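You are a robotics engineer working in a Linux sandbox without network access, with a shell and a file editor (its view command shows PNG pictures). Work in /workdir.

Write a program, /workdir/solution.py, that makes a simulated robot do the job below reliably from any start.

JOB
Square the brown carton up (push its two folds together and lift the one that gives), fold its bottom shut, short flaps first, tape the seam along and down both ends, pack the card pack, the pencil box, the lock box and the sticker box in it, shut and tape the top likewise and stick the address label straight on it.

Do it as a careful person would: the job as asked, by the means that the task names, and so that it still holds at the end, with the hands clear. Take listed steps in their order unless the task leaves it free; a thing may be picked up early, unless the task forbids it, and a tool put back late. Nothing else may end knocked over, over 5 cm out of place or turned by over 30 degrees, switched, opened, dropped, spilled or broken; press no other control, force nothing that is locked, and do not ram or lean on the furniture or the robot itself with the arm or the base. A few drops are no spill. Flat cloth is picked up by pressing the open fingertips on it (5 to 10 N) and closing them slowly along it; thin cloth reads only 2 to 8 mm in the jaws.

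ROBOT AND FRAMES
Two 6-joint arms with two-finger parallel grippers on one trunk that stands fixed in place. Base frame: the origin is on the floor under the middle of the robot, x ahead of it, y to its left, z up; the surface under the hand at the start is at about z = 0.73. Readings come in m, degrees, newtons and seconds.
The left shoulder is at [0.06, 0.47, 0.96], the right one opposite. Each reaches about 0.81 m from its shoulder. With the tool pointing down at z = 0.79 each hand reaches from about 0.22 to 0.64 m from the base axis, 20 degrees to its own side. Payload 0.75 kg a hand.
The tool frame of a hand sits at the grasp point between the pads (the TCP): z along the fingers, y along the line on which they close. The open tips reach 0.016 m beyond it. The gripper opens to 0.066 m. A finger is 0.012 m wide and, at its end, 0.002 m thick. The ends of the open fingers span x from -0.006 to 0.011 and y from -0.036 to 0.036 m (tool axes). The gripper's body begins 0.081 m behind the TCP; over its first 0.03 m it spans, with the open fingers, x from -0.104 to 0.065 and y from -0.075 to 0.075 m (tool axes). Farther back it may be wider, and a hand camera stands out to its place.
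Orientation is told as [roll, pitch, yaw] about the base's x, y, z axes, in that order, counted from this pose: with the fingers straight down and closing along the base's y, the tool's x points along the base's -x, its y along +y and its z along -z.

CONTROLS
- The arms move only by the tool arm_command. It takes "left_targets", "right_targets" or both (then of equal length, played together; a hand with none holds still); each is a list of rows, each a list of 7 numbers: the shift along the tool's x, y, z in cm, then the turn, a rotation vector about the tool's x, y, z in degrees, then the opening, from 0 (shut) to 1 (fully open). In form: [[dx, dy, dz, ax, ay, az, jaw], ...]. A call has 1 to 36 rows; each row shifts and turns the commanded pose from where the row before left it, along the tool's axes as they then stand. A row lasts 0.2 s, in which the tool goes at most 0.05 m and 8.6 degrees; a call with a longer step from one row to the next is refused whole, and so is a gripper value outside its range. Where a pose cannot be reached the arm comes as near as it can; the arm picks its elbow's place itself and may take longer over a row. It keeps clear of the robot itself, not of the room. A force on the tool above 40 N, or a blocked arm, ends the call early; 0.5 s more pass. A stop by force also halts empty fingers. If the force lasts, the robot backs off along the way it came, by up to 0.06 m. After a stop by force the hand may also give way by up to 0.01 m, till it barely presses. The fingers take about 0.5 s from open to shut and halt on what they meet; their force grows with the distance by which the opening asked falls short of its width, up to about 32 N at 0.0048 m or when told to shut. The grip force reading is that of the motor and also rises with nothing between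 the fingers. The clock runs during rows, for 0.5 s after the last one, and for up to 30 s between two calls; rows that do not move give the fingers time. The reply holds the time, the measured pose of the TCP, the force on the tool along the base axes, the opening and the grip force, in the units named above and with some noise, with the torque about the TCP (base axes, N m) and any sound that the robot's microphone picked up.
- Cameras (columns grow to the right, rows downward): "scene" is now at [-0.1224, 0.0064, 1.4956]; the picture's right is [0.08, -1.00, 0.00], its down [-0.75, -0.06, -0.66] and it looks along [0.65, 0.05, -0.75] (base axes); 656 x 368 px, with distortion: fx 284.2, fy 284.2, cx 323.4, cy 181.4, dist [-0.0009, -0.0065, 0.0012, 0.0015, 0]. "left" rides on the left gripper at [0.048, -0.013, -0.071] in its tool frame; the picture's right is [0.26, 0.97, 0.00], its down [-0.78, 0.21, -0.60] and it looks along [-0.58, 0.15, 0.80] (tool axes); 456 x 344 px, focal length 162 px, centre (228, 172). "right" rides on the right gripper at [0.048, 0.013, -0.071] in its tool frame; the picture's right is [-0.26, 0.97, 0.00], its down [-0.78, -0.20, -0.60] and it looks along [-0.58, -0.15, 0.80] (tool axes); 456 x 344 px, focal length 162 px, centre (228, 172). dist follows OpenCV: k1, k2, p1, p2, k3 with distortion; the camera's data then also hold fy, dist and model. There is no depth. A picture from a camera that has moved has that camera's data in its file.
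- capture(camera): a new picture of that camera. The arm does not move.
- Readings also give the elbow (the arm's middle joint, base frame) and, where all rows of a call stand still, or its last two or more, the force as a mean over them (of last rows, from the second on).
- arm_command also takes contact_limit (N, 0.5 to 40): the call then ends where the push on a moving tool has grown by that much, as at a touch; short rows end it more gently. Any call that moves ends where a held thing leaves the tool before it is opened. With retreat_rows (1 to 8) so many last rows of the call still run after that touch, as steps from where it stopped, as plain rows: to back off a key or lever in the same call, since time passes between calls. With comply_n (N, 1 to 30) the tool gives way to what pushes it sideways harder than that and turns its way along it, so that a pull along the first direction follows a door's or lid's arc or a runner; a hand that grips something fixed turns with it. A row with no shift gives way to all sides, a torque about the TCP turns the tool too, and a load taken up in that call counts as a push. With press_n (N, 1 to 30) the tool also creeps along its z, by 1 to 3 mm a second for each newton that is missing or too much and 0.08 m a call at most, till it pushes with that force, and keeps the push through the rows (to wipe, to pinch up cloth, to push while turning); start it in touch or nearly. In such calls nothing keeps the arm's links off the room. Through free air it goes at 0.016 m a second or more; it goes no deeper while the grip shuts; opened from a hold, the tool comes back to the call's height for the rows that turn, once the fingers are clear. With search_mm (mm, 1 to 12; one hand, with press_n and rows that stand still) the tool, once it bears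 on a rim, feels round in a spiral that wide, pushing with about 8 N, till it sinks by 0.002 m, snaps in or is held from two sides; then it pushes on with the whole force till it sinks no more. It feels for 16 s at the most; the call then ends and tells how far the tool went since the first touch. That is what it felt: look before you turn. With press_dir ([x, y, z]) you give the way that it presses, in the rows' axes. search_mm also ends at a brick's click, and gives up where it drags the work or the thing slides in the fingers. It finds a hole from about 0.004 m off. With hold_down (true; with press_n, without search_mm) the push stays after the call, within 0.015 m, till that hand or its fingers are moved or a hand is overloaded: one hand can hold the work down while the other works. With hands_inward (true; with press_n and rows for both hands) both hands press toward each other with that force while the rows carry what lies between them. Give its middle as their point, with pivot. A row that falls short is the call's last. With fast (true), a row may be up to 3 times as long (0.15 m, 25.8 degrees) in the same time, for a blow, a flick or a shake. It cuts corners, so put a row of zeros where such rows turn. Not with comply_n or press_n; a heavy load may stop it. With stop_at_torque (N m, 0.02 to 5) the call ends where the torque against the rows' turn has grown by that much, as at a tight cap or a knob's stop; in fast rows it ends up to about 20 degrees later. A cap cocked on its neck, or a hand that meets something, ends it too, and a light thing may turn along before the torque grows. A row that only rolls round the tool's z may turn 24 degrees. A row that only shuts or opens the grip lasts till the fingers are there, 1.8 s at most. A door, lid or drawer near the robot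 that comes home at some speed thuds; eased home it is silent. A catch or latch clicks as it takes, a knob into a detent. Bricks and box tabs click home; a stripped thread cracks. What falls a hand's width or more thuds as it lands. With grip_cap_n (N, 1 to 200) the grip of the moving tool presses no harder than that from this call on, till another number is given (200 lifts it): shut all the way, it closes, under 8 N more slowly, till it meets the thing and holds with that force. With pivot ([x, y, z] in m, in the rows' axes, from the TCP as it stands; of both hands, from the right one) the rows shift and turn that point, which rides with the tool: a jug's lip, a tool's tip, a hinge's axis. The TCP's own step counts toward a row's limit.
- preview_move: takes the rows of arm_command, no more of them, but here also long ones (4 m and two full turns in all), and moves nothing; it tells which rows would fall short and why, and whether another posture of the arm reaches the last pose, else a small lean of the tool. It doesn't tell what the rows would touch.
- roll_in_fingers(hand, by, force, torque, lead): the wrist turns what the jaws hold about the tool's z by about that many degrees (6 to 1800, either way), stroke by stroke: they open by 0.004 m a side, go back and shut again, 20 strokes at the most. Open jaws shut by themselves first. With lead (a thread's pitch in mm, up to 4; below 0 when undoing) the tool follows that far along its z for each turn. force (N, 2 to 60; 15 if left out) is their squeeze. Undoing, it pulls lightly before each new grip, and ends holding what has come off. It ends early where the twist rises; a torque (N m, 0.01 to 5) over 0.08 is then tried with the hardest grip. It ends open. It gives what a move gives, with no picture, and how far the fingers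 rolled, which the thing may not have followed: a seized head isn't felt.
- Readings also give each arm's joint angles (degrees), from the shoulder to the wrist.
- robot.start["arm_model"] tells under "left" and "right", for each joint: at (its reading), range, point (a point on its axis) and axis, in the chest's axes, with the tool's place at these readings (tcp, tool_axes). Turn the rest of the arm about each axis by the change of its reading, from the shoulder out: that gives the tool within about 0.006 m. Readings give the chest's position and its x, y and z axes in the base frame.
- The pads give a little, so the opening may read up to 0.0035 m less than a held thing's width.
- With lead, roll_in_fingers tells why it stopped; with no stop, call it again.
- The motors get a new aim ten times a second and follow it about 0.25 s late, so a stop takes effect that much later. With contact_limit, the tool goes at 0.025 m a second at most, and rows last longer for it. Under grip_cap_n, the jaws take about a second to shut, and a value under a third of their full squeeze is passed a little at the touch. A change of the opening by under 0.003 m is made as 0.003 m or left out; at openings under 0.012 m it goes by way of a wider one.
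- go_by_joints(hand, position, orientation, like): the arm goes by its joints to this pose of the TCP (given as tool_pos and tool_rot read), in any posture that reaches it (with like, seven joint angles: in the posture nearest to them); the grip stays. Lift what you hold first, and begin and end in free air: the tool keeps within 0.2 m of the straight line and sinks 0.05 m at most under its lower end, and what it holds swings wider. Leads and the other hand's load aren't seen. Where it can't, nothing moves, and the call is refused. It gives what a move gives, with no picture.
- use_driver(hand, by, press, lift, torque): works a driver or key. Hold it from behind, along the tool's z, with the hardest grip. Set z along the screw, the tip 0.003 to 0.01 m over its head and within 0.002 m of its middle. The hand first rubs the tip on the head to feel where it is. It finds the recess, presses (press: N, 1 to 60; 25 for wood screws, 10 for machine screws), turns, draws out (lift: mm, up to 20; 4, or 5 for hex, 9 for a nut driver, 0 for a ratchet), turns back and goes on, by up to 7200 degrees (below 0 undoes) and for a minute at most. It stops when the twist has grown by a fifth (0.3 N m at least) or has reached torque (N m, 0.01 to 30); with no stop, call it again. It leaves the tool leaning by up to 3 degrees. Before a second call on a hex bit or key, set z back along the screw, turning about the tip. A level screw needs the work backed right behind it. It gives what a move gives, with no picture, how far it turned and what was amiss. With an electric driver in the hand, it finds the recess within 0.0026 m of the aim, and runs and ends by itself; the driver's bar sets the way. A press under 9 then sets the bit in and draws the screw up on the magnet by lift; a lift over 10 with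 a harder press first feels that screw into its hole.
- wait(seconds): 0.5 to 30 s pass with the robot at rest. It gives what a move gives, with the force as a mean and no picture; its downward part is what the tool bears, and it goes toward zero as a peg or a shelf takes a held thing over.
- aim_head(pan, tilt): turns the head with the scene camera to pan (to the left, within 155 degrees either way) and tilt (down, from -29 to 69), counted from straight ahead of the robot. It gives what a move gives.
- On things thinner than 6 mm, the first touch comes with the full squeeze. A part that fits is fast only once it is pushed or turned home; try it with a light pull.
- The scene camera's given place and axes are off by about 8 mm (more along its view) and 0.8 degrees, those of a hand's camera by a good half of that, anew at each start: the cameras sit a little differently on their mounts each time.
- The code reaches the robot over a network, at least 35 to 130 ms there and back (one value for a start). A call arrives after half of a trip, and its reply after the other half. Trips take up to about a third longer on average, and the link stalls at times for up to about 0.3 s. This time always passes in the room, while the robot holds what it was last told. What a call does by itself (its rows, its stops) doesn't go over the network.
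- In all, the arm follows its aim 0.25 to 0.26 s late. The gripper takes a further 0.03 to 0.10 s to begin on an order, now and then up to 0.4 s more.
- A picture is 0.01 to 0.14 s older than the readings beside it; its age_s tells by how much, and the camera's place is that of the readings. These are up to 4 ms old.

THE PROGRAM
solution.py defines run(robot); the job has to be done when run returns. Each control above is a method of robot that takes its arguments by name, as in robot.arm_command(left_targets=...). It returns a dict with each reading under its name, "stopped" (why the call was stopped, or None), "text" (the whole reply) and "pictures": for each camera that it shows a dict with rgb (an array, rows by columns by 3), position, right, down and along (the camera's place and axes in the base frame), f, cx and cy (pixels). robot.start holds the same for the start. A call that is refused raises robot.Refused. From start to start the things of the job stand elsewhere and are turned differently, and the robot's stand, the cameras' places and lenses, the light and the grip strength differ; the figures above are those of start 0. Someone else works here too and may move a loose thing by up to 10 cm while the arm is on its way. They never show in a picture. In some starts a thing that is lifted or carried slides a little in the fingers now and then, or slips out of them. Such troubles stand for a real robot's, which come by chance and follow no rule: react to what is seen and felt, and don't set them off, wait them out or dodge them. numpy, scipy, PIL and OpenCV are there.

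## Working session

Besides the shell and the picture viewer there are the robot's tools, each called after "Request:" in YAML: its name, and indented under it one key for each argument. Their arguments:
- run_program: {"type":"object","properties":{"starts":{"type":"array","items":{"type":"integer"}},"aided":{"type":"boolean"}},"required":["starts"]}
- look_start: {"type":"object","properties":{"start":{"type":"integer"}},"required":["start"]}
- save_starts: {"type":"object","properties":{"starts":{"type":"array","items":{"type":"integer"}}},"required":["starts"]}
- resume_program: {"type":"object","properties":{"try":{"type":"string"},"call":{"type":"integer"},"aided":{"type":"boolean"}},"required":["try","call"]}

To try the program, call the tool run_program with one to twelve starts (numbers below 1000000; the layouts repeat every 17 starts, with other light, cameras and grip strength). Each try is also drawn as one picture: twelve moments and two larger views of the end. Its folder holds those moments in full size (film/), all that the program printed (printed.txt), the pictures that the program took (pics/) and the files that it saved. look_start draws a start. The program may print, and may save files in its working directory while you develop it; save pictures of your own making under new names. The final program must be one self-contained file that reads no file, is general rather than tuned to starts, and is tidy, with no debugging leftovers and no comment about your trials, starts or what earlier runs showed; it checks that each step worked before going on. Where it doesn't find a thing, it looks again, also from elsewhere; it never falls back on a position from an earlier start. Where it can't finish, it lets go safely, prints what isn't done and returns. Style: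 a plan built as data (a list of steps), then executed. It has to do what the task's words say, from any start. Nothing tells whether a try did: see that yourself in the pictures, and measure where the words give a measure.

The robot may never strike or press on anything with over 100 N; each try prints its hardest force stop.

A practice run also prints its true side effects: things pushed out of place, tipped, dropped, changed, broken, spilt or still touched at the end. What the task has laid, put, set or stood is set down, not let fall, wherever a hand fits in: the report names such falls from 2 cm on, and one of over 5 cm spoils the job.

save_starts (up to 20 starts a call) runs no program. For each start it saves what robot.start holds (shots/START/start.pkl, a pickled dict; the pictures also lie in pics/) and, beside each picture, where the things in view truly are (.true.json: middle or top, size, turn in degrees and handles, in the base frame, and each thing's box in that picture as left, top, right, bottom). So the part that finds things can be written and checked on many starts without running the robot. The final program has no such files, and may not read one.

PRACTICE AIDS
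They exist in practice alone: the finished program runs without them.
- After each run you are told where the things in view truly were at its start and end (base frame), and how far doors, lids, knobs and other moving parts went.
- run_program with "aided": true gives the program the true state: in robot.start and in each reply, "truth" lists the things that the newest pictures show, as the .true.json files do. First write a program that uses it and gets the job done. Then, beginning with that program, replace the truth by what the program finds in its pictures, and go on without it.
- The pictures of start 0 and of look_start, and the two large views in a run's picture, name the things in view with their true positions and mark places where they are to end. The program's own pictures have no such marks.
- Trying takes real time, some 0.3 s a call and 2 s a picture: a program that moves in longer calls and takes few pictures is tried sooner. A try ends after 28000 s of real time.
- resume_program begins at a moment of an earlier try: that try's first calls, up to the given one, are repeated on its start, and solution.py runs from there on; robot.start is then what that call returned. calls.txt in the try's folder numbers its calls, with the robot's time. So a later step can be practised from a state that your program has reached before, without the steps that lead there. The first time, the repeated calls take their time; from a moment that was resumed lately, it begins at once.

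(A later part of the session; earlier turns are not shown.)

```bash
cd /workdir; cat src/30_vision.py
```

```text
# ---------------------------------------------------------------- pictures and edge fitting

CELL = 0.004
PLAN = np.stack(np.meshgrid(np.arange(0.17, 0.87, CELL), np.arange(-0.76, 0.6, CELL), TABLE, indexing="ij"), -1)[:, :, 0]
WOOD = np.array([0.0, 0.25, 0.27])
Colour = namedtuple("Colour", "hue width palest deepest darkest lightest", defaults=(9.0, -1.0, 9.0))


def camera_place(picture):
    axes = np.array([picture["right"], picture["down"], picture["along"]], float).T
    u, _, v = np.linalg.svd(axes)
    return T(picture["position"], u @ v)


class View:
    """A picture and where its camera stood; free marks what is not the robot, body what is neither wood nor card."""

    def __init__(self, picture, place):
        self.place, self.rgb = place, np.asarray(picture["rgb"])
        self.focal = np.array([picture["f"], picture.get("fy", picture["f"])], float)
        self.centre = np.array([picture["cx"], picture["cy"]], float) - 0.5
        self.lens = np.array(picture.get("dist", np.zeros(5)), float)
        r, g, b = np.moveaxis(np.log(self.rgb.astype(np.float32) + 12), 2, 0)
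        self.tones = np.dstack([(r + g + b) / 3, 1.5 * (r - g), 1.0 * (g - b)])
        soft = cv2.GaussianBlur(self.rgb, (0, 0), 1).astype(np.float32)
        top, low = soft.max(2), soft.min(2)
        robot = ((top < 100) & (top - low < 9 + 0.12 * top)).astype(np.uint8)
        robot = cv2.morphologyEx(robot, cv2.MORPH_OPEN, np.ones((5, 5), np.uint8))
        self.free = 1 - cv2.dilate(robot, np.ones((3, 3), np.uint8)).astype(np.float32)
        self.wood = self.wood_tones()
        self.body = np.clip(np.linalg.norm((self.tones - self.wood)[..., 1:], axis=2) / 0.1 - 1.1, 0, 1)

    def pixels(self, points, place=None):
        local = app(inv(self.place if place is None else place), points)
        x, y = np.moveaxis(local[..., :2] / np.maximum(local[..., 2:], 1e-3), -1, 0)
        k1, k2, p1, p2, k3 = self.lens
        r2 = np.minimum(x * x + y * y, 4)
        gain = 1 + r2 * (k1 + r2 * (k2 + r2 * k3))
        bent = [x * gain + 2 * p1 * x * y + p2 * (r2 + 2 * x * x), y * gain + 2 * p2 * x * y + p1 * (r2 + 2 * y * y)]
        return np.stack(bent, -1) * self.focal + self.centre

    def on_level(self, pixels, height):
        """The points at this height that the pixels show."""
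        matrix = np.array([[self.focal[0], 0, self.centre[0]], [0, self.focal[1], self.centre[1]], [0, 0, 1]])
        flat = cv2.undistortPoints(np.array(pixels, np.float64).reshape(-1, 1, 2), matrix, self.lens)[:, 0]
        rays = np.c_[flat, np.ones(len(flat))] @ self.place[:3, :3].T
        return self.place[:3, 3] + rays * ((height - self.place[2, 3]) / np.minimum(rays[:, 2:], -1e-3))

    def sample(self, image, pixels):
        grid = np.asarray(pixels, np.float32)
        flat = grid.reshape(-1, grid.shape[-2], 2)
        got = cv2.remap(image, flat, None, cv2.INTER_LINEAR, borderValue=0)
        return got.reshape(grid.shape[:-1] + image.shape[2:])

    def plan(self, image, height, grid=PLAN):
        """The image as seen from above, if all in it lay at this height."""
        return self.sample(image, self.pixels(grid + (height - TABLE) * Z))

    def wood_tones(self):
        """The wood in the middle of the table is the measure of all colours."""
        middle = PLAN[30:112:2, 45:260:2]
        shown = self.plan(self.free, TABLE, middle) > 0.9
        tones = self.plan(self.tones, TABLE, middle)[shown] if shown.sum() > 200 else self.tones[self.free > 0]
        return np.median(tones, axis=0) if len(tones) else np.zeros(3, np.float32)

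    def painted(self, colour):
        """1 where a pixel has this colour, else 0."""
        light, red, yellow = np.moveaxis(cv2.GaussianBlur(self.tones, (0, 0), 0.6) - self.wood + WOOD, 2, 0)
        depth, hue = np.hypot(red, yellow), np.degrees(np.arctan2(yellow, red))
        right = (np.abs(wrap(hue - colour.hue)) <= colour.width) & (depth >= colour.palest) & (depth < colour.deepest)
        return (right & (light > colour.darkest) & (light < colour.lightest)).astype(np.float32)

    def uncover(self, points):
        """Tells that what is dark between these points is not the robot."""
        if (app(inv(self.place), points)[:, 2] > 0.03).all():
            hull = cv2.convexHull(self.pixels(points).clip(-2000, 2000).astype(np.int32))
            cv2.fillConvexPoly(self.free, hull, 1.0)
            cv2.polylines(self.free, [hull], True, 1.0, 9)

    def edge_strength(self, ends, inside, reach):
        """For each short line: how much of an edge or dark streak runs beside it, pixel by pixel, 0 to 1."""
        run = ends[:, 1] - ends[:, 0]
        normal = run[:, ::-1] * [-1, 1] / np.linalg.norm(run, axis=1, keepdims=True)
        along = ends[:, None, 0] + run[:, None] * np.linspace(0.05, 0.95, 10)[:, None]
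        grid = along[:, :, None] + normal[:, None, None] * np.arange(-reach - 3, reach + 4)[:, None]
        tones = self.sample(self.tones, grid).mean(1)
        step = gaussian_filter1d(tones, 1.1, axis=1, order=1) * 1.1
        streak = gaussian_filter1d(tones[..., 0], 1.1, axis=1, order=2).clip(0) * 1.5
        energy = np.sqrt((step ** 2).sum(2) + streak ** 2)
        entering = gaussian_filter1d(self.sample(self.body, grid).mean(1), 1.5, axis=1, order=1) * inside[:, None]
        likely = np.where(inside[:, None] == 0, 1, np.clip(entering * 7, 0, 1))
        energy = np.where(inside[:, None] == 0, energy, np.linalg.norm(step * [0.4, 1, 1], axis=2))
        hidden = maximum_filter1d(1 - self.sample(self.free, grid).mean(1), 5, axis=1) > 0.05
        return normal, (likely * energy / (energy + 0.014))[:, 3:-3], hidden[:, 3:-3]


def covered(eye, points, faces):
    """Which points lie behind one of the faces (parallelograms), seen from the eye."""
    if not len(faces):
        return np.zeros(len(points), bool)
    corner, u, v = faces[:, 0], faces[:, 1] - faces[:, 0], faces[:, 3] - faces[:, 0]
    normal = np.cross(u, v)
    rays = points - eye
    share = ((corner - eye) * normal).sum(1) / (rays @ normal.T + 1e-12)
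    hit = eye + rays[:, None] * share[..., None] - corner
    area = (normal ** 2).sum(1)
    a, b = (hit * np.cross(v, normal)).sum(2) / area, (hit * np.cross(normal, u)).sum(2) / area
    before = (1 - share) * np.linalg.norm(rays, axis=1)[:, None] > 0.005
    return (before & (share > 0) & (a > 0) & (a < 1) & (b > 0) & (b < 1)).any(1)


class Pieces:
    """The edges of a shape that a view should show, cut into short lines.

    An edge is its two ends and two more points. For the edge of a coloured body these lie on its two faces,
    and it counts only as part of the body's outline; for any other edge they repeat its ends.
    """

    def __init__(self, view, shape, place=None, length=14):
        self.view = view
        edges, faces = shape
        place = view.place if place is None else place
        spans = np.linalg.norm(np.diff(view.pixels(edges[:, :2], place), axis=1)[:, 0], axis=1)
        rays = edges - place[:3, 3]
        sides = np.sign(np.round((np.cross(rays[:, 0], rays[:, 1])[:, None] * rays[:, 2:]).sum(2), 9))
        counts = np.clip(np.minimum(spans / length, np.linalg.norm(edges[:, 1] - edges[:, 0], axis=1) / 0.018), 1, 12).astype(int)
        self.edge = np.repeat(np.arange(len(edges)), counts)
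        self.share = np.concatenate([0.04 + 0.92 * (np.arange(n)[:, None] + [0, 1]) / n for n in counts])
        points = self.points(edges)
        ends = view.pixels(points, place)
        height, width = view.free.shape
        keep = ((ends > 2) & (ends < [width - 3, height - 3])).all((1, 2))
        keep &= (sides[:, 0] == sides[:, 1])[self.edge]
        keep &= (app(inv(place), points)[..., 2] > 0.03).all(1) & (np.linalg.norm(ends[:, 1] - ends[:, 0], axis=1) > 4)
        keep &= ~covered(place[:3, 3], points.reshape(-1, 3), faces).reshape(-1, 2).any(1)
        self.edge, self.share, self.ends = self.edge[keep], self.share[keep], ends[keep]
        self.inside = sides[self.edge, 0]

    def points(self, edges):
        start, end = edges[self.edge, :1], edges[self.edge, 1:2]
        return start + (end - start) * self.share[..., None]

    def look(self, reach):
        self.normal, self.strength, self.hidden = self.view.edge_strength(self.ends, self.inside, reach)

    def shift(self, edges, place=None):
        """How far each piece has gone across itself, in pixels, when the edges lie like this."""
        middle = self.view.pixels(self.points(edges).mean(1), place)
        return ((middle - self.ends.mean(1)) * self.normal).sum(1)

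    def nearest_edges(self):
        """Where the edge beside each piece lies, and how much to trust it."""
        self.look(4)
        strength = np.where(self.hidden, 0, self.strength)
        peak = (strength[:, 1:-1] >= strength[:, :-2]) & (strength[:, 1:-1] >= strength[:, 2:])
        at = (strength[:, 1:-1] * peak * np.exp(-np.arange(-3, 4) ** 2 / 40)).argmax(1) + 1
        rows = np.arange(len(at))
        left, top, right = (self.strength[rows, at + k] for k in (-1, 0, 1))
        self.found = at - 4 + np.clip((right - left) / np.maximum(4 * top - 2 * left - 2 * right, 1e-6), -0.5, 0.5)
        self.trust = np.clip((top - 0.25) / 0.35, 0, 1) * peak[rows, at - 1] * ~self.hidden[rows, at]


class Fit:
    """Numbers that lay a shape's edges on the edges seen in the views."""

    def __init__(self, views, shape, guess, spread, places=None, start=None, rounds=3):
        self.views, self.shape = views, shape
        self.places = places or (lambda values: [view.place for view in views])
        self.guess, self.spread = np.array(guess, float), np.array(spread, float)
        self.values, self.score, self.seen, self.doubt = self.guess if start is None else start, 0.0, 0, self.spread
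        for narrow in (1.0, 0.35) if start is None else ():
            self.search(narrow)
        for _ in range(rounds):
            self.refine()

    def cut(self):
        shape = self.shape(self.values)
        return [(k, pieces) for k, place in enumerate(self.places(self.values))
                for pieces in [Pieces(self.views[k], shape, place)] if len(pieces.edge)]

    def slopes(self, parts):
        def shifts(values):
            edges, places = self.shape(values)[0], self.places(values)
            return np.concatenate([pieces.shift(edges, places[k]) for k, pieces in parts])

        here = shifts(self.values)
        return here, np.array([(shifts(self.values + step) - here) * 20 for step in np.diag(self.spread / 20)]).T

    def search(self, narrow):
        parts = self.cut()
        if not parts:
            return
        for _, pieces in parts:
            pieces.look(1)
        here, slopes = self.slopes(parts)
        reach = int(np.clip(2.5 * narrow * np.percentile(np.linalg.norm(slopes, axis=1), 85), 5, 70))
        for _, pieces in parts:
            pieces.look(reach)
        strength = np.concatenate([np.where(pieces.hidden, 0.4, pieces.strength) for _, pieces in parts])
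        random = np.random.default_rng(0)
        rows, start = np.arange(len(here)), (self.values - self.guess) / self.spread
        best, width = np.zeros((1, len(start))), narrow
        for blur in np.geomspace(max(reach / 10, 1), 0.7, 6):
            soft = gaussian_filter1d(maximum_filter1d(strength, 1 + 2 * int(blur / 1.5), axis=1), blur, axis=1)
            soft[:, [0, -1]] = 0.25
            tries = best[random.integers(len(best), size=3000)]
            tries = np.vstack([best, tries + random.normal(size=tries.shape) * width * (random.random(tries.shape) < 0.7)])
            at = np.clip(np.rint(tries @ slopes.T + here + reach), 0, 2 * reach).astype(int)
            merit = soft[rows, at].sum(1) - 0.25 * ((tries + start) ** 2).sum(1)
            best, width = tries[np.argsort(-merit)[:40]], width * 0.55
        self.values = self.values + best[0] * self.spread

    def refine(self):
        parts = self.parts = self.cut()
        if not parts:
            return
        for _, pieces in parts:
            pieces.nearest_edges()
        here, slopes = self.slopes(parts)
        wanted = np.concatenate([pieces.found for _, pieces in parts]) - here
        trust = np.concatenate([pieces.trust for _, pieces in parts])
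        start, step = (self.values - self.guess) / self.spread, np.zeros(len(self.guess))
        for _ in range(6):
            miss = wanted - slopes @ step
            weight = trust / (1 + (miss / 0.9) ** 2)
            normal = slopes.T @ (slopes * weight[:, None]) + np.eye(len(step))
            step = np.linalg.solve(normal, slopes.T @ (weight * wanted) - start)
        self.values = self.values + step * self.spread
        self.doubt = np.sqrt(np.diag(np.linalg.inv(normal))) * self.spread
        shown = ~np.concatenate([pieces.hidden[:, 4] for _, pieces in parts])
        self.seen = int(shown.sum())
        self.score = float((trust * np.exp(-(miss / 1.6) ** 2)).sum() / (self.seen + 2))
```

```bash
cd /workdir; cat src/40_things.py src/45_carton.py
```

```text
# ---------------------------------------------------------------- what the things look like

Item = namedtuple("Item", "size colour")
ITEMS = {
    "card pack": Item((0.092, 0.056, 0.024), Colour(-4, 20, 0.18, 0.85)),
    "pencil box": Item((0.096, 0.046, 0.018), Colour(77, 14, 0.58)),
    "lock box": Item((0.062, 0.042, 0.032), Colour(219, 25, 0.25)),
    "sticker box": Item((0.054, 0.054, 0.028), Colour(147, 22, 0.25)),
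}
RED = Colour(5, 16, 0.95)
WHITE = Colour(0, 180, 0.0, 0.13, 0.25)
DARK = Colour(0, 180, 0.0, 0.2, -9.0, -0.3)
BROWN = Colour(47, 18, 0.22, 0.62)
FEEDER_SIZE, LABEL_SIZE, LABEL_HEIGHT, LABEL_AHEAD = (0.118, 0.12, 0.075), (0.06, 0.076), 0.076, 0.053
LEAFLET_SIZE = (0.19, 0.42, 0.28)
FLAT_SIZE, FLAT_MIDDLE = (0.244, 0.36, 0.013), T([0, -0.075, 0])
GUN_HEIGHT, ROLL, ROLL_RADIUS, HUB_RADIUS = 0.029, np.array([0.033, 0.007, 0]), 0.056, 0.038
HANDLE = T([-0.0905, -0.017, -0.015]), (0.125, 0.022, 0.03)
NO_FACES = np.zeros((0, 4, 3))


def plain(lines):
    return np.tile(lines, (1, 2, 1))


def outline(faces):
    return plain(np.stack([faces, np.roll(faces, -1, axis=1)], 2).reshape(-1, 2, 3))


def joined(shapes):
    return tuple(np.concatenate(part) for part in zip(*shapes))


def rectangle(place, size):
    return app(place, np.array([[1, 1, 0], [-1, 1, 0], [-1, -1, 0], [1, -1, 0]]) * [size[0] / 2, size[1] / 2, 0])


def box_shape(place, size):
    """Edges and faces of a box that stands on the origin of its place."""
    low, high = rectangle(place, size), rectangle(place @ T(size[2] * Z), size)
    after, before = [1, 2, 3, 0], [3, 0, 1, 2]
    edges = [(low, low[after], low[before], high), (high, high[after], high[before], low), (low, high, low[after], low[before])]
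    return np.vstack([np.stack(edge, 1) for edge in edges]), np.vstack([[high], np.stack([low, low[after], high[after], high], 1)])


def label_shape(place):
    corners = rectangle(place, LABEL_SIZE)
    return np.stack([np.roll(corners, -k, 0) for k in range(4)], 1), NO_FACES


def feeder_shape(place):
    """The feeder; its x leads away from the label that sticks out of it."""
    return np.zeros((0, 4, 3)), box_shape(place, FEEDER_SIZE)[1]


def flat_shape(place):
    """The flat carton; its place is under the middle of the lower long wall, y toward the left fold."""
    lines = [[[x, y0, z0], [x, y1, z1]] for x in (-0.121, -0.044, 0.044, 0.121)
             for y0, z0, y1, z1 in ((0.104, 0.008, -0.044, 0.012), (-0.046, 0.012, -0.254, 0.012))]
    lines += [[[x0, y, z], [x1, y, z]] for y, z in ((0.105, 0.006), (-0.045, 0.012), (-0.255, 0.010))
              for x0, x1 in ((-0.121, -0.046), (-0.044, 0.044), (0.046, 0.121))]
    return plain(app(place, lines)), NO_FACES


def gun_shape(place, side=1):
    """The handle and one side of the roll; x leads from the handle to the roller, z along the roll's axis."""
    turns = np.radians(np.arange(0, 360, 24))
    circle = np.stack([np.cos(turns), np.sin(turns), 0 * turns], 1)
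    rings = [ROLL + circle * radius * 1.007 + side * 0.024 * Z for radius in (ROLL_RADIUS, HUB_RADIUS)]
    return joined([(outline(app(place, rings)), NO_FACES), box_shape(place @ HANDLE[0], HANDLE[1])])


def shape_of(name, spot):
    """A thing as it lies on the table."""
    place = on_table(spot)
    if name in ITEMS:
        return box_shape(place, ITEMS[name].size)
    return {"flat": flat_shape, "feeder": feeder_shape, "gun": lambda at: gun_shape(raised(at, GUN_HEIGHT))}[name](place)


# ---------------------------------------------------------------- finding the things anywhere on the table

def colour_map(views, colour, height):
    """Seen from above: the share of the views that show this colour there."""
    votes = sum(view.plan(view.painted(colour), height) for view in views)
    return (votes / np.maximum(sum(view.plan(view.free, height) for view in views), 1)).astype(np.float32)


def blur(image, width):
    return cv2.GaussianBlur(image, (0, 0), width / CELL)


def summits(merit, count):
    """The cells of the best few summits of a map."""
    tops = np.argwhere(merit == cv2.dilate(merit, np.ones((15, 15))))
    return [tuple(cell) for cell in tops[np.argsort(-merit[tuple(tops.T)])[:count]]]


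def square_grid(half, spacing):
    steps = np.arange(-round(half / spacing), round(half / spacing) + 1) * spacing
    return np.stack(np.meshgrid(steps, steps, 0, indexing="ij"), -1)[:, :, 0]


def matched(merit_on, width):
    """Spots in the order of their merit; merit_on gives it for a turned grid of points."""
    found = []
    for turn in np.arange(-width, width + 1, 5.0):
        points = app(on_table([0.45, -0.15, turn]), square_grid(0.66, CELL))
        merit = merit_on(points) * (np.abs(points[..., :2] - [0.45, -0.15]) < [0.27, 0.58]).all(-1)
        found += [(merit[cell], [*points[cell][:2], turn]) for cell in summits(merit, 3)]
    return [spot for _, spot in sorted(found, key=lambda pair: -pair[0])]


def pattern(lines=(), boxes=()):
    """A small map round its middle, of lines and of weighted rectangles."""
    image = np.zeros((141, 141), np.float32)
    cell = lambda point: (round(point[1] / CELL) + 70, round(point[0] / CELL) + 70)
    for start, end in lines:
        cv2.line(image, cell(start), cell(end), 1.0)
    for start, end, weight in boxes:
        cv2.rectangle(image, cell(start), cell(end), weight, -1)
    return image


def flat_guesses(views):
    lines = flat_shape(T())[0][:, :2]
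    lengthwise = np.abs(lines[:, 1, 1] - lines[:, 0, 1]) > 0.01
    strangers = [view.free * (1 - view.painted(BROWN)) for view in views]

    def merit_on(points):
        merit = 0
        for view, strange in zip(views, strangers):
            tones, free, strange = (view.plan(image, TABLE + 0.01, points) for image in (view.tones, view.free, strange))
            for axis, chosen in enumerate((lengthwise, ~lengthwise)):
                smooth = gaussian_filter1d(tones, 3, axis=1 - axis)
                step = (gaussian_filter1d(smooth, 0.9, axis=axis, order=1) ** 2).sum(2)
                energy = np.sqrt(step + (1.5 * gaussian_filter1d(smooth[..., 0], 0.9, axis=axis, order=2).clip(0)) ** 2)
                edges = cv2.erode(free, np.ones((7, 7))) * energy / (energy + 0.014)
                edges = maximum_filter1d(edges - gaussian_filter1d(edges, 5, axis=axis), 3, axis=axis)
                merit += cv2.filter2D(edges, -1, pattern(lines[chosen]), borderType=0)
            merit -= cv2.filter2D(strange, -1, pattern(boxes=[((-0.12, -0.25), (0.12, 0.1), 0.1)]), borderType=0)
        return merit

    return matched(merit_on, 75)[:8]


def gun_guesses(views):
    red = pattern(boxes=[((-0.17, -0.05), (-0.02, 0.02), -0.5), ((-0.153, -0.03), (-0.028, -0.004), 2.0), ((0.0, -0.026), (0.066, 0.04), 1.0)])
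    maps = [view.painted(RED) for view in views]
    return matched(lambda points: cv2.filter2D(sum(view.plan(image, TABLE + 0.046, points) for view, image in zip(views, maps)), -1, red), 90)[:2]


def silhouette(views, masks, point, size, turns):
    """The spot near the point at which a box covers most of the masks, and how well it is filled."""
    grid, best = square_grid(0.15, 0.002) + [*point, TABLE], (0, None, -np.inf)
    maps = [view.plan(mask, TABLE, grid) for view, mask in zip(views, masks)]
    for turn in turns:
        merit, area = 0, 0
        for view, seen in zip(views, maps):
            shadow = view.on_level(view.pixels(box_points(on_table([*point, turn]), size, 1)), TABLE)
            hull = cv2.convexHull(((shadow[:, 1::-1] - point[::-1]) / 0.002 + 75).clip(0, 150).round().astype(np.int32))
            stencil = cv2.fillConvexPoly(np.zeros((151, 151), np.float32), hull, 1.0)
            merit += cv2.filter2D(seen, -1, stencil, borderType=0)[55:96, 55:96]
            area += (stencil * (seen != 0)).sum()
        cell = np.unravel_index(merit.argmax(), merit.shape)
        best = max(best, (merit[cell] / max(area, 0.3 * stencil.sum()), [*grid[55:96, 55:96][cell][:2], turn], merit[cell]), key=lambda found: found[-1])
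    return np.array(best[1]), best[0]


def find_feeder(views):
    level = TABLE + LABEL_HEIGHT
    white, dark = (sum(view.plan(view.painted(colour), level) for view in views) / len(views) for colour in (WHITE, DARK))
    merit = blur(white, 0.02) * np.roll(blur(dark, 0.025), -16, axis=0) * (1 - 2.5 * blur(white, 0.07)).clip(0)
    masks = [2 * np.maximum(view.body, 1 - view.free) - 1 for view in views]
    spot, filled = silhouette(views, masks, PLAN[summits(merit, 1)[0]][:2] + [LABEL_AHEAD - 0.005, 0], FEEDER_SIZE, range(-44, 45, 4))
    return spot if filled > 0.5 else None


def find_item(views, name):
    size, colour = ITEMS[name]
    share = colour_map(views, colour, TABLE + size[2] * 0.7)
    merit = blur(share, 0.028) - 1.5 * blur(share, 0.08)
    if merit.max() < 0.02:
        return None
    others = lambda view: sum(view.painted(item.colour) for other, item in ITEMS.items() if other != name)
    masks = [view.free * (2 * view.body * (1 - others(view)) - 1) for view in views]
    spot, filled = silhouette(views, masks, PLAN[summits(merit, 1)[0]][:2], size, range(0, 180, 5))
    return spot if filled > 0.4 else None


def spot_fit(views, name, guess, spread=(0.008, 0.008, 4)):
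    return Fit(views, lambda spot: shape_of(name, spot), guess, spread)


def find(views, name):
    """The spot of a thing wherever these views show it, or None."""
    if name in ITEMS:
        return find_item(views, name)
    if name == "feeder":
        return find_feeder(views)
    fits = [spot_fit(views, name, guess) for guess in {"flat": flat_guesses, "gun": gun_guesses}[name](views)]
    best = max(fits, key=lambda fit: fit.score ** 2 * fit.seen)
    return best.values if best.score > 0.5 and best.seen > 12 else None


def largest_patch(mask):
    """The outline of the largest patch of a map, as points on the table."""
    contours = cv2.findContours(mask.astype(np.uint8), cv2.RETR_EXTERNAL, cv2.CHAIN_APPROX_NONE)[0]
    cells = max(contours, key=cv2.contourArea)[:, 0] if contours else np.zeros((0, 2), int)
    return PLAN[cells[:, 1], cells[:, 0], :2]


def find_table(view):
    """The outline of what the view shows of the table."""
    wood = view.plan(view.painted(BROWN._replace(darkest=-0.35)), TABLE)
    return cv2.convexHull(largest_patch(cv2.morphologyEx(wood, cv2.MORPH_OPEN, np.ones((5, 5))) > 0.5).astype(np.float32))


def find_leaflet(view):
    """The spot of the folded card that stands at the back, or None."""
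    white = view.plan(view.painted(WHITE._replace(darkest=0.1)), TABLE) * (PLAN[..., 1] > -0.6)
    rim = largest_patch(cv2.morphologyEx(white, cv2.MORPH_CLOSE, np.ones((7, 7))) > 0.5)
    if len(rim) < 120:
        return None
    turn = max(range(-25, 26), key=lambda turn: np.histogram(along := rim @ Rz(turn)[:2, 0], 1, along.min() + np.array([0, 0.012]))[0][0])
    local = rim @ Rz(turn)[:2, :2]
    foot = local[local[:, 0] < local[:, 0].min() + 0.015]
    return np.array([*Rz(turn)[:2, :2] @ [foot[:, 0].min() + LEAFLET_SIZE[0] / 2, foot[:, 1].max() - LEAFLET_SIZE[1] / 2], turn])


def boxes_of(name, spot):
    """Boxes that hold a thing on the table."""
    place = on_table(spot)
    if name == "gun":
        return [(place @ T(ROLL), (0.112, 0.066, 0.058)), (place @ T(ROLL), (0.066, 0.112, 0.058)), (place @ T(ROLL), (0.094, 0.094, 0.058)),
                (place @ T([-0.09, -0.017, 0]), (0.127, 0.024, 0.046)), (place @ T([0.105, -0.04, 0]), (0.1, 0.046, 0.056))]
    if name == "feeder":
        return [(place, FEEDER_SIZE), (place @ T([-LABEL_AHEAD, 0, LABEL_HEIGHT - 0.003]), (*LABEL_SIZE, 0.004))]
    if name == "leaflet":
        return [(place, (*LEAFLET_SIZE[:2], 0.1)), (place, (0.12, LEAFLET_SIZE[1], 0.19)), (place, (0.06, *LEAFLET_SIZE[1:]))]
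    return [(place @ FLAT_MIDDLE, FLAT_SIZE)] if name == "flat" else [(place, ITEMS[name].size)]


# ---------------------------------------------------------------- the opened carton

# Its place is the middle of its four walls: y along the seam toward the near end, x toward the left long wall.
HALF_WIDE, HALF_LONG, FLAP = 0.075, 0.105, 0.076
SHORT_HINGE, LONG_HINGE, LID, BOARD = 0.042, 0.046, 0.049, 0.004
ON_FLAPS, ON_BOTTOM = LONG_HINGE + FLAP, LID
Carton = namedtuple("Carton", "spot skew flaps height lying", defaults=(False,))
OPEN, SHUT = (0.0,) * 4, (90.0,) * 4  # the upper flaps: left, near, right, far; inward counts up


def place_of(carton):
    if carton.lying:
        skew = np.radians(carton.skew)
        return on_table(carton.spot) @ T([0, HALF_WIDE * np.sin(skew), BOARD + HALF_WIDE * np.cos(skew)], Ry(-90))
    return raised(on_table(carton.spot), carton.height)


def panels_of(carton):
    """Walls and flaps as parallelograms, each beginning with its hinge."""
    across, along = HALF_WIDE * Rz(carton.skew)[:, 0] + BOARD / 2 * X, (HALF_LONG + BOARD / 2) * Y
    corners = np.array([across - along, across + along, along - across, -across - along])
    panels = []
    for k, angle in enumerate(np.radians(carton.flaps)):
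        start, end, hinge = corners[k], corners[(k + 1) % 4], (LONG_HINGE, SHORT_HINGE)[k % 2] * Z
        run = unit(end - start)
        panels.append([start - hinge, end - hinge, end + hinge, start + hinge])
        swings = [(hinge, np.cos(angle) * Z + np.sin(angle) * np.cross(Z, run))] if k % 2 == 0 or min(carton.flaps[::2]) < 75 else []
        for level, way in swings + ([(-hinge, -Z)] if carton.height == ON_FLAPS else []):
            a, b = start + level + BOARD * run * (k % 2), end + level - BOARD * run * (k % 2)
            panels.append([a, b, b + FLAP * way, a + FLAP * way])
    return app(place_of(carton), panels)


def carton_shape(carton):
    panels = panels_of(carton)
    return outline(panels), panels


def carton_box(carton):
    place = on_table(carton.spot)
    points = app(inv(place), panels_of(carton).reshape(-1, 3))
    low, high = points.min(0), points.max(0)
    return place @ T((low + high) / 2 * [1, 1, 0]), (*(high - low + BOARD)[:2], high[2] + BOARD)
```

```bash
cd /workdir; cat src/50_hands.py src/55_survey.py src/60_holds.py dev/wrap.py
```

```text
# ---------------------------------------------------------------- moving the hands

REST = {"left": np.array([15.0, -15, 120, 10, 65, 0]), "right": np.array([15.0, -15, 120, 10, 65, 0])}
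Load = namedtuple("Load", "weight middle points")
NO_LOAD = Load(0.0, np.zeros(3), np.zeros((0, 3)))


def rows_between(a, b, step, turn):
    return max(1, int(np.ceil(max(apart(a, b) / (step, turn)) - 1e-6)))


def joint_line(hand, *stations):
    """Poses along straight lines in joint space."""
    poses = []
    for a, b in zip(stations, stations[1:]):
        count = 1 + int(max(np.abs(b - a).max() / 9, *apart(pose_at(hand, a), pose_at(hand, b)) / (0.036, 7.2)))
        poses += [pose_at(hand, a + (b - a) * share) for share in shares(count)]
    return poses


class Hands:
    """Moves the arms. Poses here are true ones: the joints' offsets and friction are allowed for."""

    def __init__(self, robot):
        self.robot, self.reading, self.heard = robot, robot.start, ""
        self.offsets = {hand: np.zeros(6) for hand in SIDE}
        self.mount = {hand: inv(self.read(hand)) @ camera_place(robot.start["pictures"][hand]) for hand in SIDE}
        self.camera_error = {camera: np.zeros(6) for camera in ("scene", *SIDE)}
        self.sent = {hand: self.read(hand) for hand in SIDE}
        self.aim = dict(self.sent)
        self.jaw = {hand: min(1.0, self.gap(hand) / WIDE_OPEN) for hand in SIDE}
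        self.heading = {hand: np.zeros(6) for hand in SIDE}
        self.trim = {hand: np.zeros(6) for hand in SIDE}
        self.load = {hand: NO_LOAD for hand in SIDE}
        self.room = {}

    # readings

    def read(self, hand):
        turn = Rotation.from_euler("xyz", self.reading[hand + "_tool_rot"], degrees=True).as_matrix()
        return T(self.reading[hand + "_tool_pos"], turn @ DOWN)

    def true(self, hand, read_pose, offsets=None):
        joints, load = joints_for(hand, read_pose)[0], self.load[hand]
        flex = JOINT_FLEX * joint_torques(hand, joints, -load.weight * Z, load.middle)
        return pose_at(hand, joints + flex + (self.offsets[hand] if offsets is None else offsets))

    def at(self, hand):
        return self.true(hand, self.read(hand))

    def tips(self, hand):
        return app(self.at(hand), 0.016 * Z)

    def gap(self, hand):
        return self.reading[hand + "_finger_gap"]

    def moment(self, hand):
        return np.array(self.reading[hand + "_moment"])

    def call(self, control, **arguments):
        reply = getattr(self.robot, control)(**arguments)
        if "left_tool_pos" in reply:
            self.reading = reply
        self.heard += " " + str(reply.get("heard", ""))
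        return reply

    # pictures

    def camera(self, name, told, error=None, offsets=None):
        """Where a camera truly is when it is told to be there."""
        error = self.camera_error[name] if error is None else error
        if name == "scene":
            return nudged(told, error)
        return self.true(name, told @ inv(self.mount[name]), offsets) @ nudged(self.mount[name], error)

    def view(self, name):
        picture = self.call("capture", camera=name)["pictures"][name]
        view = View(picture, self.camera(name, camera_place(picture)))
        view.name, view.told = name, camera_place(picture)
        return view

    # moves

    def anchor(self, hand):
        """Makes the robot's commanded pose a known one."""
        angles = Rotation.from_matrix(self.read(hand)[:3, :3] @ DOWN).as_euler("xyz", degrees=True)
        self.sent[hand], self.aim[hand] = self.read(hand), self.at(hand)
        self.call("go_by_joints", hand=hand, position=self.read(hand)[:3, 3].tolist(), orientation=angles.tolist())

    def orders(self, hand, poses):
        """The poses to command so that the hand truly follows these."""
        before, heading, load, out = joints_for(hand, self.aim[hand])[0], self.heading[hand], self.load[hand], []
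        for pose in poses:
            joints, spare = joints_for(hand, pose)
            if spare < -6:
                raise Trouble(f"the {hand} arm cannot reach {pose[:3, 3].round(3)} that way")
            heading = np.clip(heading + (joints - before) / 0.3, -1, 1)
            bearing = (JOINT_GIVE + JOINT_FLEX) * joint_torques(hand, joints, load.weight * Z, load.middle)
            bearing += JOINT_SAG * joint_torques(hand, joints, Z, -0.1 * Z)
            extra = JOINT_LAG * heading + bearing + self.trim[hand] - self.offsets[hand]
            out.append(pose_at(hand, joints + extra))
            before = joints
        self.heading[hand] = heading
        return out

    def play(self, paths, jaws=None, **options):
        """Runs one pose a row for each hand; a jaw is one value or one a row. False if a force stopped it."""
        count = max(map(len, paths.values()))
        padded = lambda values: list(values) + [values[-1]] * (count - len(values))
        jaws = {hand: padded(np.atleast_1d((jaws or {}).get(hand, self.jaw[hand]))) for hand in paths}
        orders = {hand: self.orders(hand, padded(poses)) for hand, poses in paths.items()}
        done = 0
        while done < count:
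            rows, last, source = {hand: [] for hand in paths}, dict(self.sent), []
            for k in range(done, count):
                parts = max(rows_between(last[hand], orders[hand][k], 0.049, 8.5) for hand in paths)
                if source and len(source) + parts > 36:
                    break
                for hand in paths:
                    start = last[hand]
                    for share in shares(parts):
                        pose = mix(start, orders[hand][k], share)
                        change, last[hand] = inv(last[hand]) @ pose, pose
                        rows[hand].append([*map(float, change[:3, 3] * 100), *map(float, rotv(change[:3, :3])), float(jaws[hand][k])])
                source += [k] * parts
            reply = self.call("arm_command", **{hand + "_targets": rows[hand] for hand in paths}, **options)
            self.sent, done = last, source[-1] + 1
            self.jaw.update({hand: jaws[hand][done - 1] for hand in paths})
            short = [key.split()[0] for key in reply if "out of reach" in key]
            for hand in paths if reply["stopped"] else short:
                self.sent[hand], self.aim[hand] = self.read(hand), self.at(hand)
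            if short:
                raise Trouble(f"the {short[0]} arm fell short of its aim")
            if reply["stopped"] and "held thing left" not in reply["stopped"]:
                return False
            if reply["stopped"]:
                done = source[int(reply["stopped"].split("row ")[1].split()[0].strip(":")) - 1]
        self.aim.update({hand: poses[-1] for hand, poses in paths.items()})
        return True

    def move(self, ways, jaws=None, step=0.035, turn=7.0, hold=0, **options):
        """Straight lines through the poses; the hands keep in step from pose to pose."""
        ways = {hand: [way] if isinstance(way, np.ndarray) else list(way) for hand, way in ways.items()}
        paths = {hand: [self.aim[hand]] for hand in ways}
        for k in range(max(map(len, ways.values()))):
            goals = {hand: way[min(k, len(way) - 1)] for hand, way in ways.items()}
            count = max(rows_between(paths[hand][-1], goal, step, turn) for hand, goal in goals.items())
            for hand, goal in goals.items():
                start = paths[hand][-1]
                paths[hand] += [mix(start, goal, share) for share in shares(count)]
        if not self.play({hand: path[1:] + path[-1:] * hold for hand, path in paths.items()}, jaws, **options):
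            raise Trouble("a move was stopped by a force")

    def grip(self, jaws, force=200):
        rows = 3 if force > 30 else 6
        self.play({hand: [self.aim[hand]] * rows for hand in jaws}, jaws, grip_cap_n=force)

    def settle(self, *hands, within=0.002):
        """Takes out what the hands still miss their aim by; for hands in free air."""
        for _ in range(2):
            off = [hand for hand in hands if np.linalg.norm(self.tips(hand) - app(self.aim[hand], 0.016 * Z)) > within]
            for hand in off:
                miss = joints_for(hand, self.aim[hand])[0] - joints_for(hand, self.at(hand))[0]
                self.heading[hand] = np.where(np.abs(miss) > 0.15, np.sign(miss), self.heading[hand])
                self.trim[hand] = np.clip(self.trim[hand] + miss * (np.abs(miss) > 0.15), -3, 3)
            if off:
                self.play({hand: [self.aim[hand]] for hand in off})

    # free ways

    def points(self, hand, pose, jaw=None):
        shape = [HAND_BODY, finger_points(self.jaw[hand] if jaw is None else jaw), self.load[hand].points]
        return app(pose, np.vstack(shape))

    def clearance(self, hand, poses, jaw=None, ignore=(), other=None):
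        """The least room along the poses: from the table, the robot, the things on the table and the other hand."""
        solved = [joints_for(hand, pose) for pose in poses]
        own = np.vstack([self.points(hand, pose, jaw) for pose in poses])
        arm = np.vstack([forearm_points(hand, joints) for joints, _ in solved])
        room = [min(spare for _, spare in solved) * 0.01 + 0.02, own[:, 2].min() - TABLE + 0.012, off_the_robot(own) + 0.012]
        for name, box in self.room.items():
            if name not in ignore:
                room += [box_distance(own, *box).min(), box_distance(arm, *box).min() - 0.03]
        if other is not None:
            theirs = self.points(OTHER[hand], other)
            their_arm = forearm_points(OTHER[hand], joints_for(OTHER[hand], other)[0])
            room += [cdist(own, theirs).min() - 0.025, cdist(own, their_arm).min() - 0.04, cdist(arm, theirs).min() - 0.04]
        return min(room)

    def route(self, hand, goal, jaw, ignore=(), other=None):
        """The shortest of many ways to the goal that keeps clear of everything known."""
        start = self.aim[hand]
        other = self.aim[OTHER[hand]] if other is None else other
        room = lambda poses: self.clearance(hand, poses, jaw, ignore, other)
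        ends = room([start]), room([goal])
        first, last = joints_for(hand, start)[0], joints_for(hand, goal)[0]
        random = np.random.default_rng(0)
        near = lambda pose, back, up: joints_for(hand, raised(backed(pose, back), up))[0]
        exits = [(0, 0), (0, 0.05), (0.04, 0.02), (0, 0.1), (0.06, 0.08), (0, 0.17)]
        middles = [[], [REST[hand]], [(first + last) / 2 - [12, 12, 0, 0, 0, 0]]]
        middles += [[(first + last) / 2 + random.normal(size=6) * [18, 18, 18, 25, 20, 25]] for _ in range(8)]
        ways = [[first, *([near(start, *a)] if any(a) else []), *middle, *([near(goal, *b)] if any(b) else []), last]
                for a in exits for b in exits for middle in middles]
        ways.sort(key=lambda way: np.abs(np.diff(way, axis=0) * [2, 2, 1.5, 1, 1, 1]).max(1).sum())
        best = (-np.inf, None)
        for way in ways:
            poses = joint_line(hand, *way)
            slack = 0.0
            for pose in poses[::-1]:
                needed = min(0.022, *(end - 0.002 + 0.3 * apart(pose, place)[0] for end, place in zip(ends, (start, goal))))
                slack = min(slack, room([pose]) - needed)
                if slack < best[0]:
                    break
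            if slack >= 0:
                return poses
            if slack > best[0]:
                best = (slack, poses)
        if best[0] < -0.012:
            raise Trouble(f"no free way for the {hand} hand to {goal[:3, 3].round(3)}")
        return best[1]

    def travel(self, goals, jaws=None, ignore=()):
        """Takes the hands through free air to their goals, together where their ways keep apart."""
        jaws = jaws or {}
        wide = {hand: max(self.jaw[hand], jaws.get(hand, 0)) for hand in goals}
        for hand in goals:
            self.trim[hand] = np.zeros(6)
        batches = [{hand: None} for hand in goals]
        if len(goals) == 2:
            paths = {hand: self.route(hand, goal, wide[hand], ignore, goals[OTHER[hand]]) for hand, goal in goals.items()}
            pairs = [[path[min(k, len(path) - 1)] for path in paths.values()] for k in range(max(map(len, paths.values())))]
            if all(cdist(*map(self.points, paths, pair)).min() > 0.05 for pair in pairs):
                batches = [paths]
        for batch in batches:
            paths = {hand: path or self.route(hand, goals[hand], wide[hand], ignore) for hand, path in batch.items()}
            if not self.play(paths, jaws):
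                raise Trouble("a hand met something on its way")

    def rest(self, *hands):
        self.travel({hand: pose_at(hand, REST[hand]) for hand in hands or SIDE})


# ---------------------------------------------------------------- tuning the arms and cameras to the things

SURVEY = {
    "left": [[24, 35, 78, 44, 73, -144], [65, 3, 101, -18, 59, -38], [51, 0, 144, 159, 20, -13],
             [40, 46, 41, 23, 99, 10], [13, 30, 98, 66, 69, 91], [64, 1, 114, -19, 29, 163]],
    "right": [[35, 44, 52, 12, 91, -117], [16, 25, 99, 45, 69, -59], [40, -3, 148, 131, 19, -16],
              [67, -2, 112, -30, 58, -57], [55, 6, 103, -6, 54, 58], [6, 30, 94, 53, 77, 104]],
}
OFFSET_SPREAD = [1.0, 1.4, 1.4, 3.0, 2.5, 3.0]
MOUNT_SPREAD = [0.0025] * 3 + [0.35] * 3
SCENE_SPREAD = [0.006] * 3 + [0.8] * 3


def tune(hands, views, spots):
    """Finds the joints' offsets, the cameras' errors and the things' true spots that explain all views at once."""
    names, cameras = list(spots), ["scene", *SIDE]
    all_of = lambda places: joined([shape_of(name, spot) for name, spot in zip(names, places)])
    rough = np.array([spots[name] for name in names])
    offsets, shifts = {}, []
    for hand in SIDE:
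        own = [view for view in views if view.name == hand]
        moved = lambda shift: rough + shift + np.radians(shift[2]) * (rough - rough.mean(0)) @ np.array([[0, 1, 0], [-1, 0, 0], [0, 0, 0]])
        fits = [Fit(own, lambda values: all_of(moved(values[6:])), [0] * 6 + start, OFFSET_SPREAD + [0.012, 0.012, 0.8],
                    lambda values: [hands.camera(hand, view.told, np.zeros(6), values[:6]) for view in own])
                for start in ([0, 0, 0], [0.012, 0, 0], [-0.012, 0, 0])]
        best = max(fits, key=lambda fit: fit.score)
        offsets[hand] = best.values[:6]
        shifts.append(moved(best.values[6:]))
    placed = np.mean(shifts, axis=0)
    scene = [view for view in views if view.name == "scene"]
    error = Fit(scene, lambda values: all_of(placed), np.zeros(6), SCENE_SPREAD, lambda values: [nudged(view.told, values) for view in scene]).values

    def places(values):
        errors, turns = dict(zip(cameras, values[:18].reshape(3, 6))), dict(zip(SIDE, values[18:30].reshape(2, 6)))
        return [hands.camera(view.name, view.told, errors[view.name], turns.get(view.name)) for view in views]

    spread = SCENE_SPREAD + MOUNT_SPREAD * 2 + OFFSET_SPREAD * 2 + [0.02, 0.02, 10] * len(names)
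    fit = Fit(views, lambda values: all_of(values[30:].reshape(-1, 3)), np.r_[np.zeros(30), placed.ravel()], spread, places,
              start=np.r_[error, np.zeros(12), offsets["left"], offsets["right"], placed.ravel()], rounds=5)
    return fit


# ---------------------------------------------------------------- where the hands go on the carton

END = {"left": 1.0, "right": -1.0}
TIP_CORNER = (-0.006, 0, 0.016)
ROLLER, ROLLER_RADIUS = np.array([0.141, -0.05, 0]), 0.0125
GUN_GRIP = T([-0.056, -0.017, -0.002], Ry(-20) @ DOWN @ Rz(180))
GUN_HANGING = T([-0.05, -0.02, 0], Ry(-38) @ DOWN @ Rz(180))


def fold_touch(flat, hand, y, z, lean):
    """Both fingertips against one fold of the flat carton."""
    return flat @ tip([0, y, z], Rz(-90 * END[hand]) @ Ry(-lean) @ DOWN, TIP_CORNER)


def opening(flat, angle, roll, leans, squeeze, slide, heights=(0.0, 0.0)):
    """Both hands on the folds while the carton opens to this angle, rolled over its right lower crease."""
    crease = np.array([-HALF_LONG - slide, BOARD])
    left = crease + 2 * HALF_LONG * Rz(roll)[:2, 0]
    right = crease + 2 * HALF_WIDE * Rz(180 - angle + roll)[:2, 0]
    inward = unit(left - right) * squeeze / 2
    return {"left": fold_touch(flat, "left", *(left - inward + [0, heights[0] - BOARD]), leans[0]),
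            "right": fold_touch(flat, "right", *(right + inward + [0, heights[1] - 0.012]), leans[1])}


def roof_pinch(tube):
    """The right hand on the upper bottom flap of the lying carton, in the carton's place."""
    turn = Ry(90) @ Ry(30) @ Rz(25) @ pointing(X, -Z)
    return T((HALF_WIDE + BOARD / 2) * Rz(tube.skew)[:, 0] + [0, -0.005, ON_FLAPS - 0.012], turn)


def short_pinch(place, hand, angle, lean=None, skew=0.0):
    """A light pinch in which a short flap can swing."""
    end, reach = END[hand], 0.054
    lean = np.interp(angle, [0, 45, 90, 115], [6, 24, 42, 44]) if lean is None else lean
    across = np.radians(angle + lean)
    gap = (BOARD * np.cos(across) + (FLAP - reach) * np.sin(across)) * np.clip((100 - angle - lean) / 25, 0, 1)
    point = Rx(end * angle) @ [0, end * BOARD, reach]
    return place @ T([0, end * HALF_LONG, SHORT_HINGE], Rz(skew)) @ tip(point, Rx(-end * lean) @ DOWN, (0, end * gap / 2, 0.016))


def toggle(place, x, y, z, lean=33, away=0):
    """The right hand's open fingers, leaning over the right wall."""
    return place @ tip([x, y, SHORT_HINGE + z], Rx(away) @ Ry(-lean) @ DOWN)


def side_pinch(place, angle, back=0.0):
    """The left hand on the near end of the left long flap."""
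    hold = T([BOARD / 2, 0.095 + back, 0.05], Rz(-90) @ Ry(-72) @ DOWN @ Rz(180))
    return place @ T([HALF_WIDE, 0, LONG_HINGE], Ry(-angle)) @ hold


def long_push(place, hand, angle, lean, reach=0.056, off=0.0, y=0.02):
    """Both fingertips on the outside of a long flap, or on its inside where off is below 0."""
    side = END[hand]
    point = [side * HALF_WIDE, y, LONG_HINGE] + Ry(-side * angle) @ [side * (BOARD + off), 0, reach]
    return place @ tip(point, Ry(side * lean) @ DOWN)


def holding(place, x, y=0.03, z=0.0, turn=0.0):
    """The left hand's fingers laid flat on the shut flaps."""
    return place @ tip([x, y, LID + z], Rz(turn) @ Ry(62) @ DOWN, TIP_CORNER)


def gun_at(place, y, z, raise_by, x=0.0):
    """The gun's place with its roller's middle there and its handle raised toward the near end."""
    turn = np.array([-Y, Z, -X]).T @ Rz(-raise_by)
    return place @ T(np.array([x, y, z]) - turn @ ROLLER, turn)


def corner_grip(line, hand, roll, pitch, off=0.0):
    """Open fingers round an upright edge of the carton; the line's x runs through two such edges."""
    end = END[hand]
    turn = pointing(-end * X, end * Y)
    turn = turn if turn[2, 0] > 0 else turn @ Rz(180)
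    return line @ T(turn=Rx(-roll)) @ T([end * 0.102, 0, 0], Rz(-12)) @ tip([end * off, 0, 0], Ry(-end * pitch) @ turn)




# ======================= dev only
import pickle, time, base64, sys, traceback
np.set_printoptions(precision=3, suppress=True, linewidth=190)
class Log:
    def __init__(s, robot):
        s.robot = robot; s.Refused = robot.Refused; s.start = robot.start; s.t0 = time.time(); s.n = 0; s.truth = {}; s.fresh = {}
        s.items = [('start', {}, s.strip(robot.start))]; s.marks = {}
    def strip(s, r):
        if 'truth' in r: s.fresh = {t['name']: t for t in r['truth']}; s.truth.update(s.fresh)
        r = dict(r); r['pictures'] = {c: {k: v for k, v in p.items() if k != 'rgb'} for c, p in r.get('pictures', {}).items()}
        return r
    def __getattr__(s, n):
        def f(**k):
            r = getattr(s.robot, n)(**k); s.n += 1; s.items.append((n, k, s.strip(r)))
            if r.get('stopped'): print('   STOP', r['stopped'][:110])
            for key in r:
                if 'out of reach' in key: print('   SHORT', key[:12], str(r[key])[:150])
            return r
        return f
f0 = lambda v: ','.join(f'{x:.0f}' for x in v)
_play = Hands.play
def play(s, paths, jaws=None, **o):
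    n = len(s.heard); ok = _play(s, paths, jaws, **o); fr = sys._getframe(1)
    while fr.f_code.co_name in ('move', 'grip', 'settle', 'travel', 'rest', '<lambda>', '<dictcomp>'): last = fr.f_code.co_name; fr = fr.f_back
    print(f"#{LOG.n} {s.reading['t']:.0f}s {fr.f_code.co_name}:{sys._getframe(1).f_code.co_name}", *(f"{h[0]} {f0(s.at(h)[:3,3]*1000)} e {f0((s.at(h)-s.aim[h])[:3,3]*1000)} F {f0(s.reading[h+'_ft_force'])} g {s.gap(h)*1000:.1f} |" for h in paths), s.heard[n:].strip())
    return ok
Hands.play = play
def mark(job, step=None):
    h = job.hands; r = h.robot; h.robot = None
    LOG.marks[LOG.n] = pickle.dumps((job, step, LOG.n, LOG.truth)); h.robot = r
def state(tag=''):
    o = []
    for n, t in LOG.fresh.items():
        if 'now' in t:
            if 'flap' in n and abs(t['now']) < 1.5 or ('back wall' in n or 'right wall' in n) and 'brown carton left wall' in LOG.fresh: continue
            o.append(''.join(w[0] for w in n.split()[2:]).upper() + f"={t['now']:.0f}")
    g = lambda n: np.array(LOG.fresh['brown carton ' + n]['centre'])
    for a, b, turn in (('left wall', 'right wall', -90), ('left top flap', 'right top flap', -90), ('left bottom flap', 'right bottom flap', -90)):
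        if all('brown carton ' + n in LOG.fresh for n in (a, b)):
            d = g(a) - g(b); o.append(f"at {f0((g(a)+g(b))*500)} yaw {wrap(np.degrees(np.arctan2(d[1],d[0]))+turn-45,180)+45:.0f}"); break
    print('   TRUE', tag, ' '.join(sorted(o)))
_run = globals().get('run')
def run(robot):
    global LOG
    LOG = Log(robot); out = sys.stdout; sys.stdout = open('log.txt', 'w', buffering=1)
    try: (globals().get('body') or _run)(LOG)
    except Exception: traceback.print_exc(file=sys.stdout)
    finally:
        pickle.dump(LOG.items, open('log.pkl', 'wb')); pickle.dump(LOG.marks, open('marks.pkl', 'wb')); print('real', round(time.time() - LOG.t0)); sys.stdout.close(); sys.stdout = out
```

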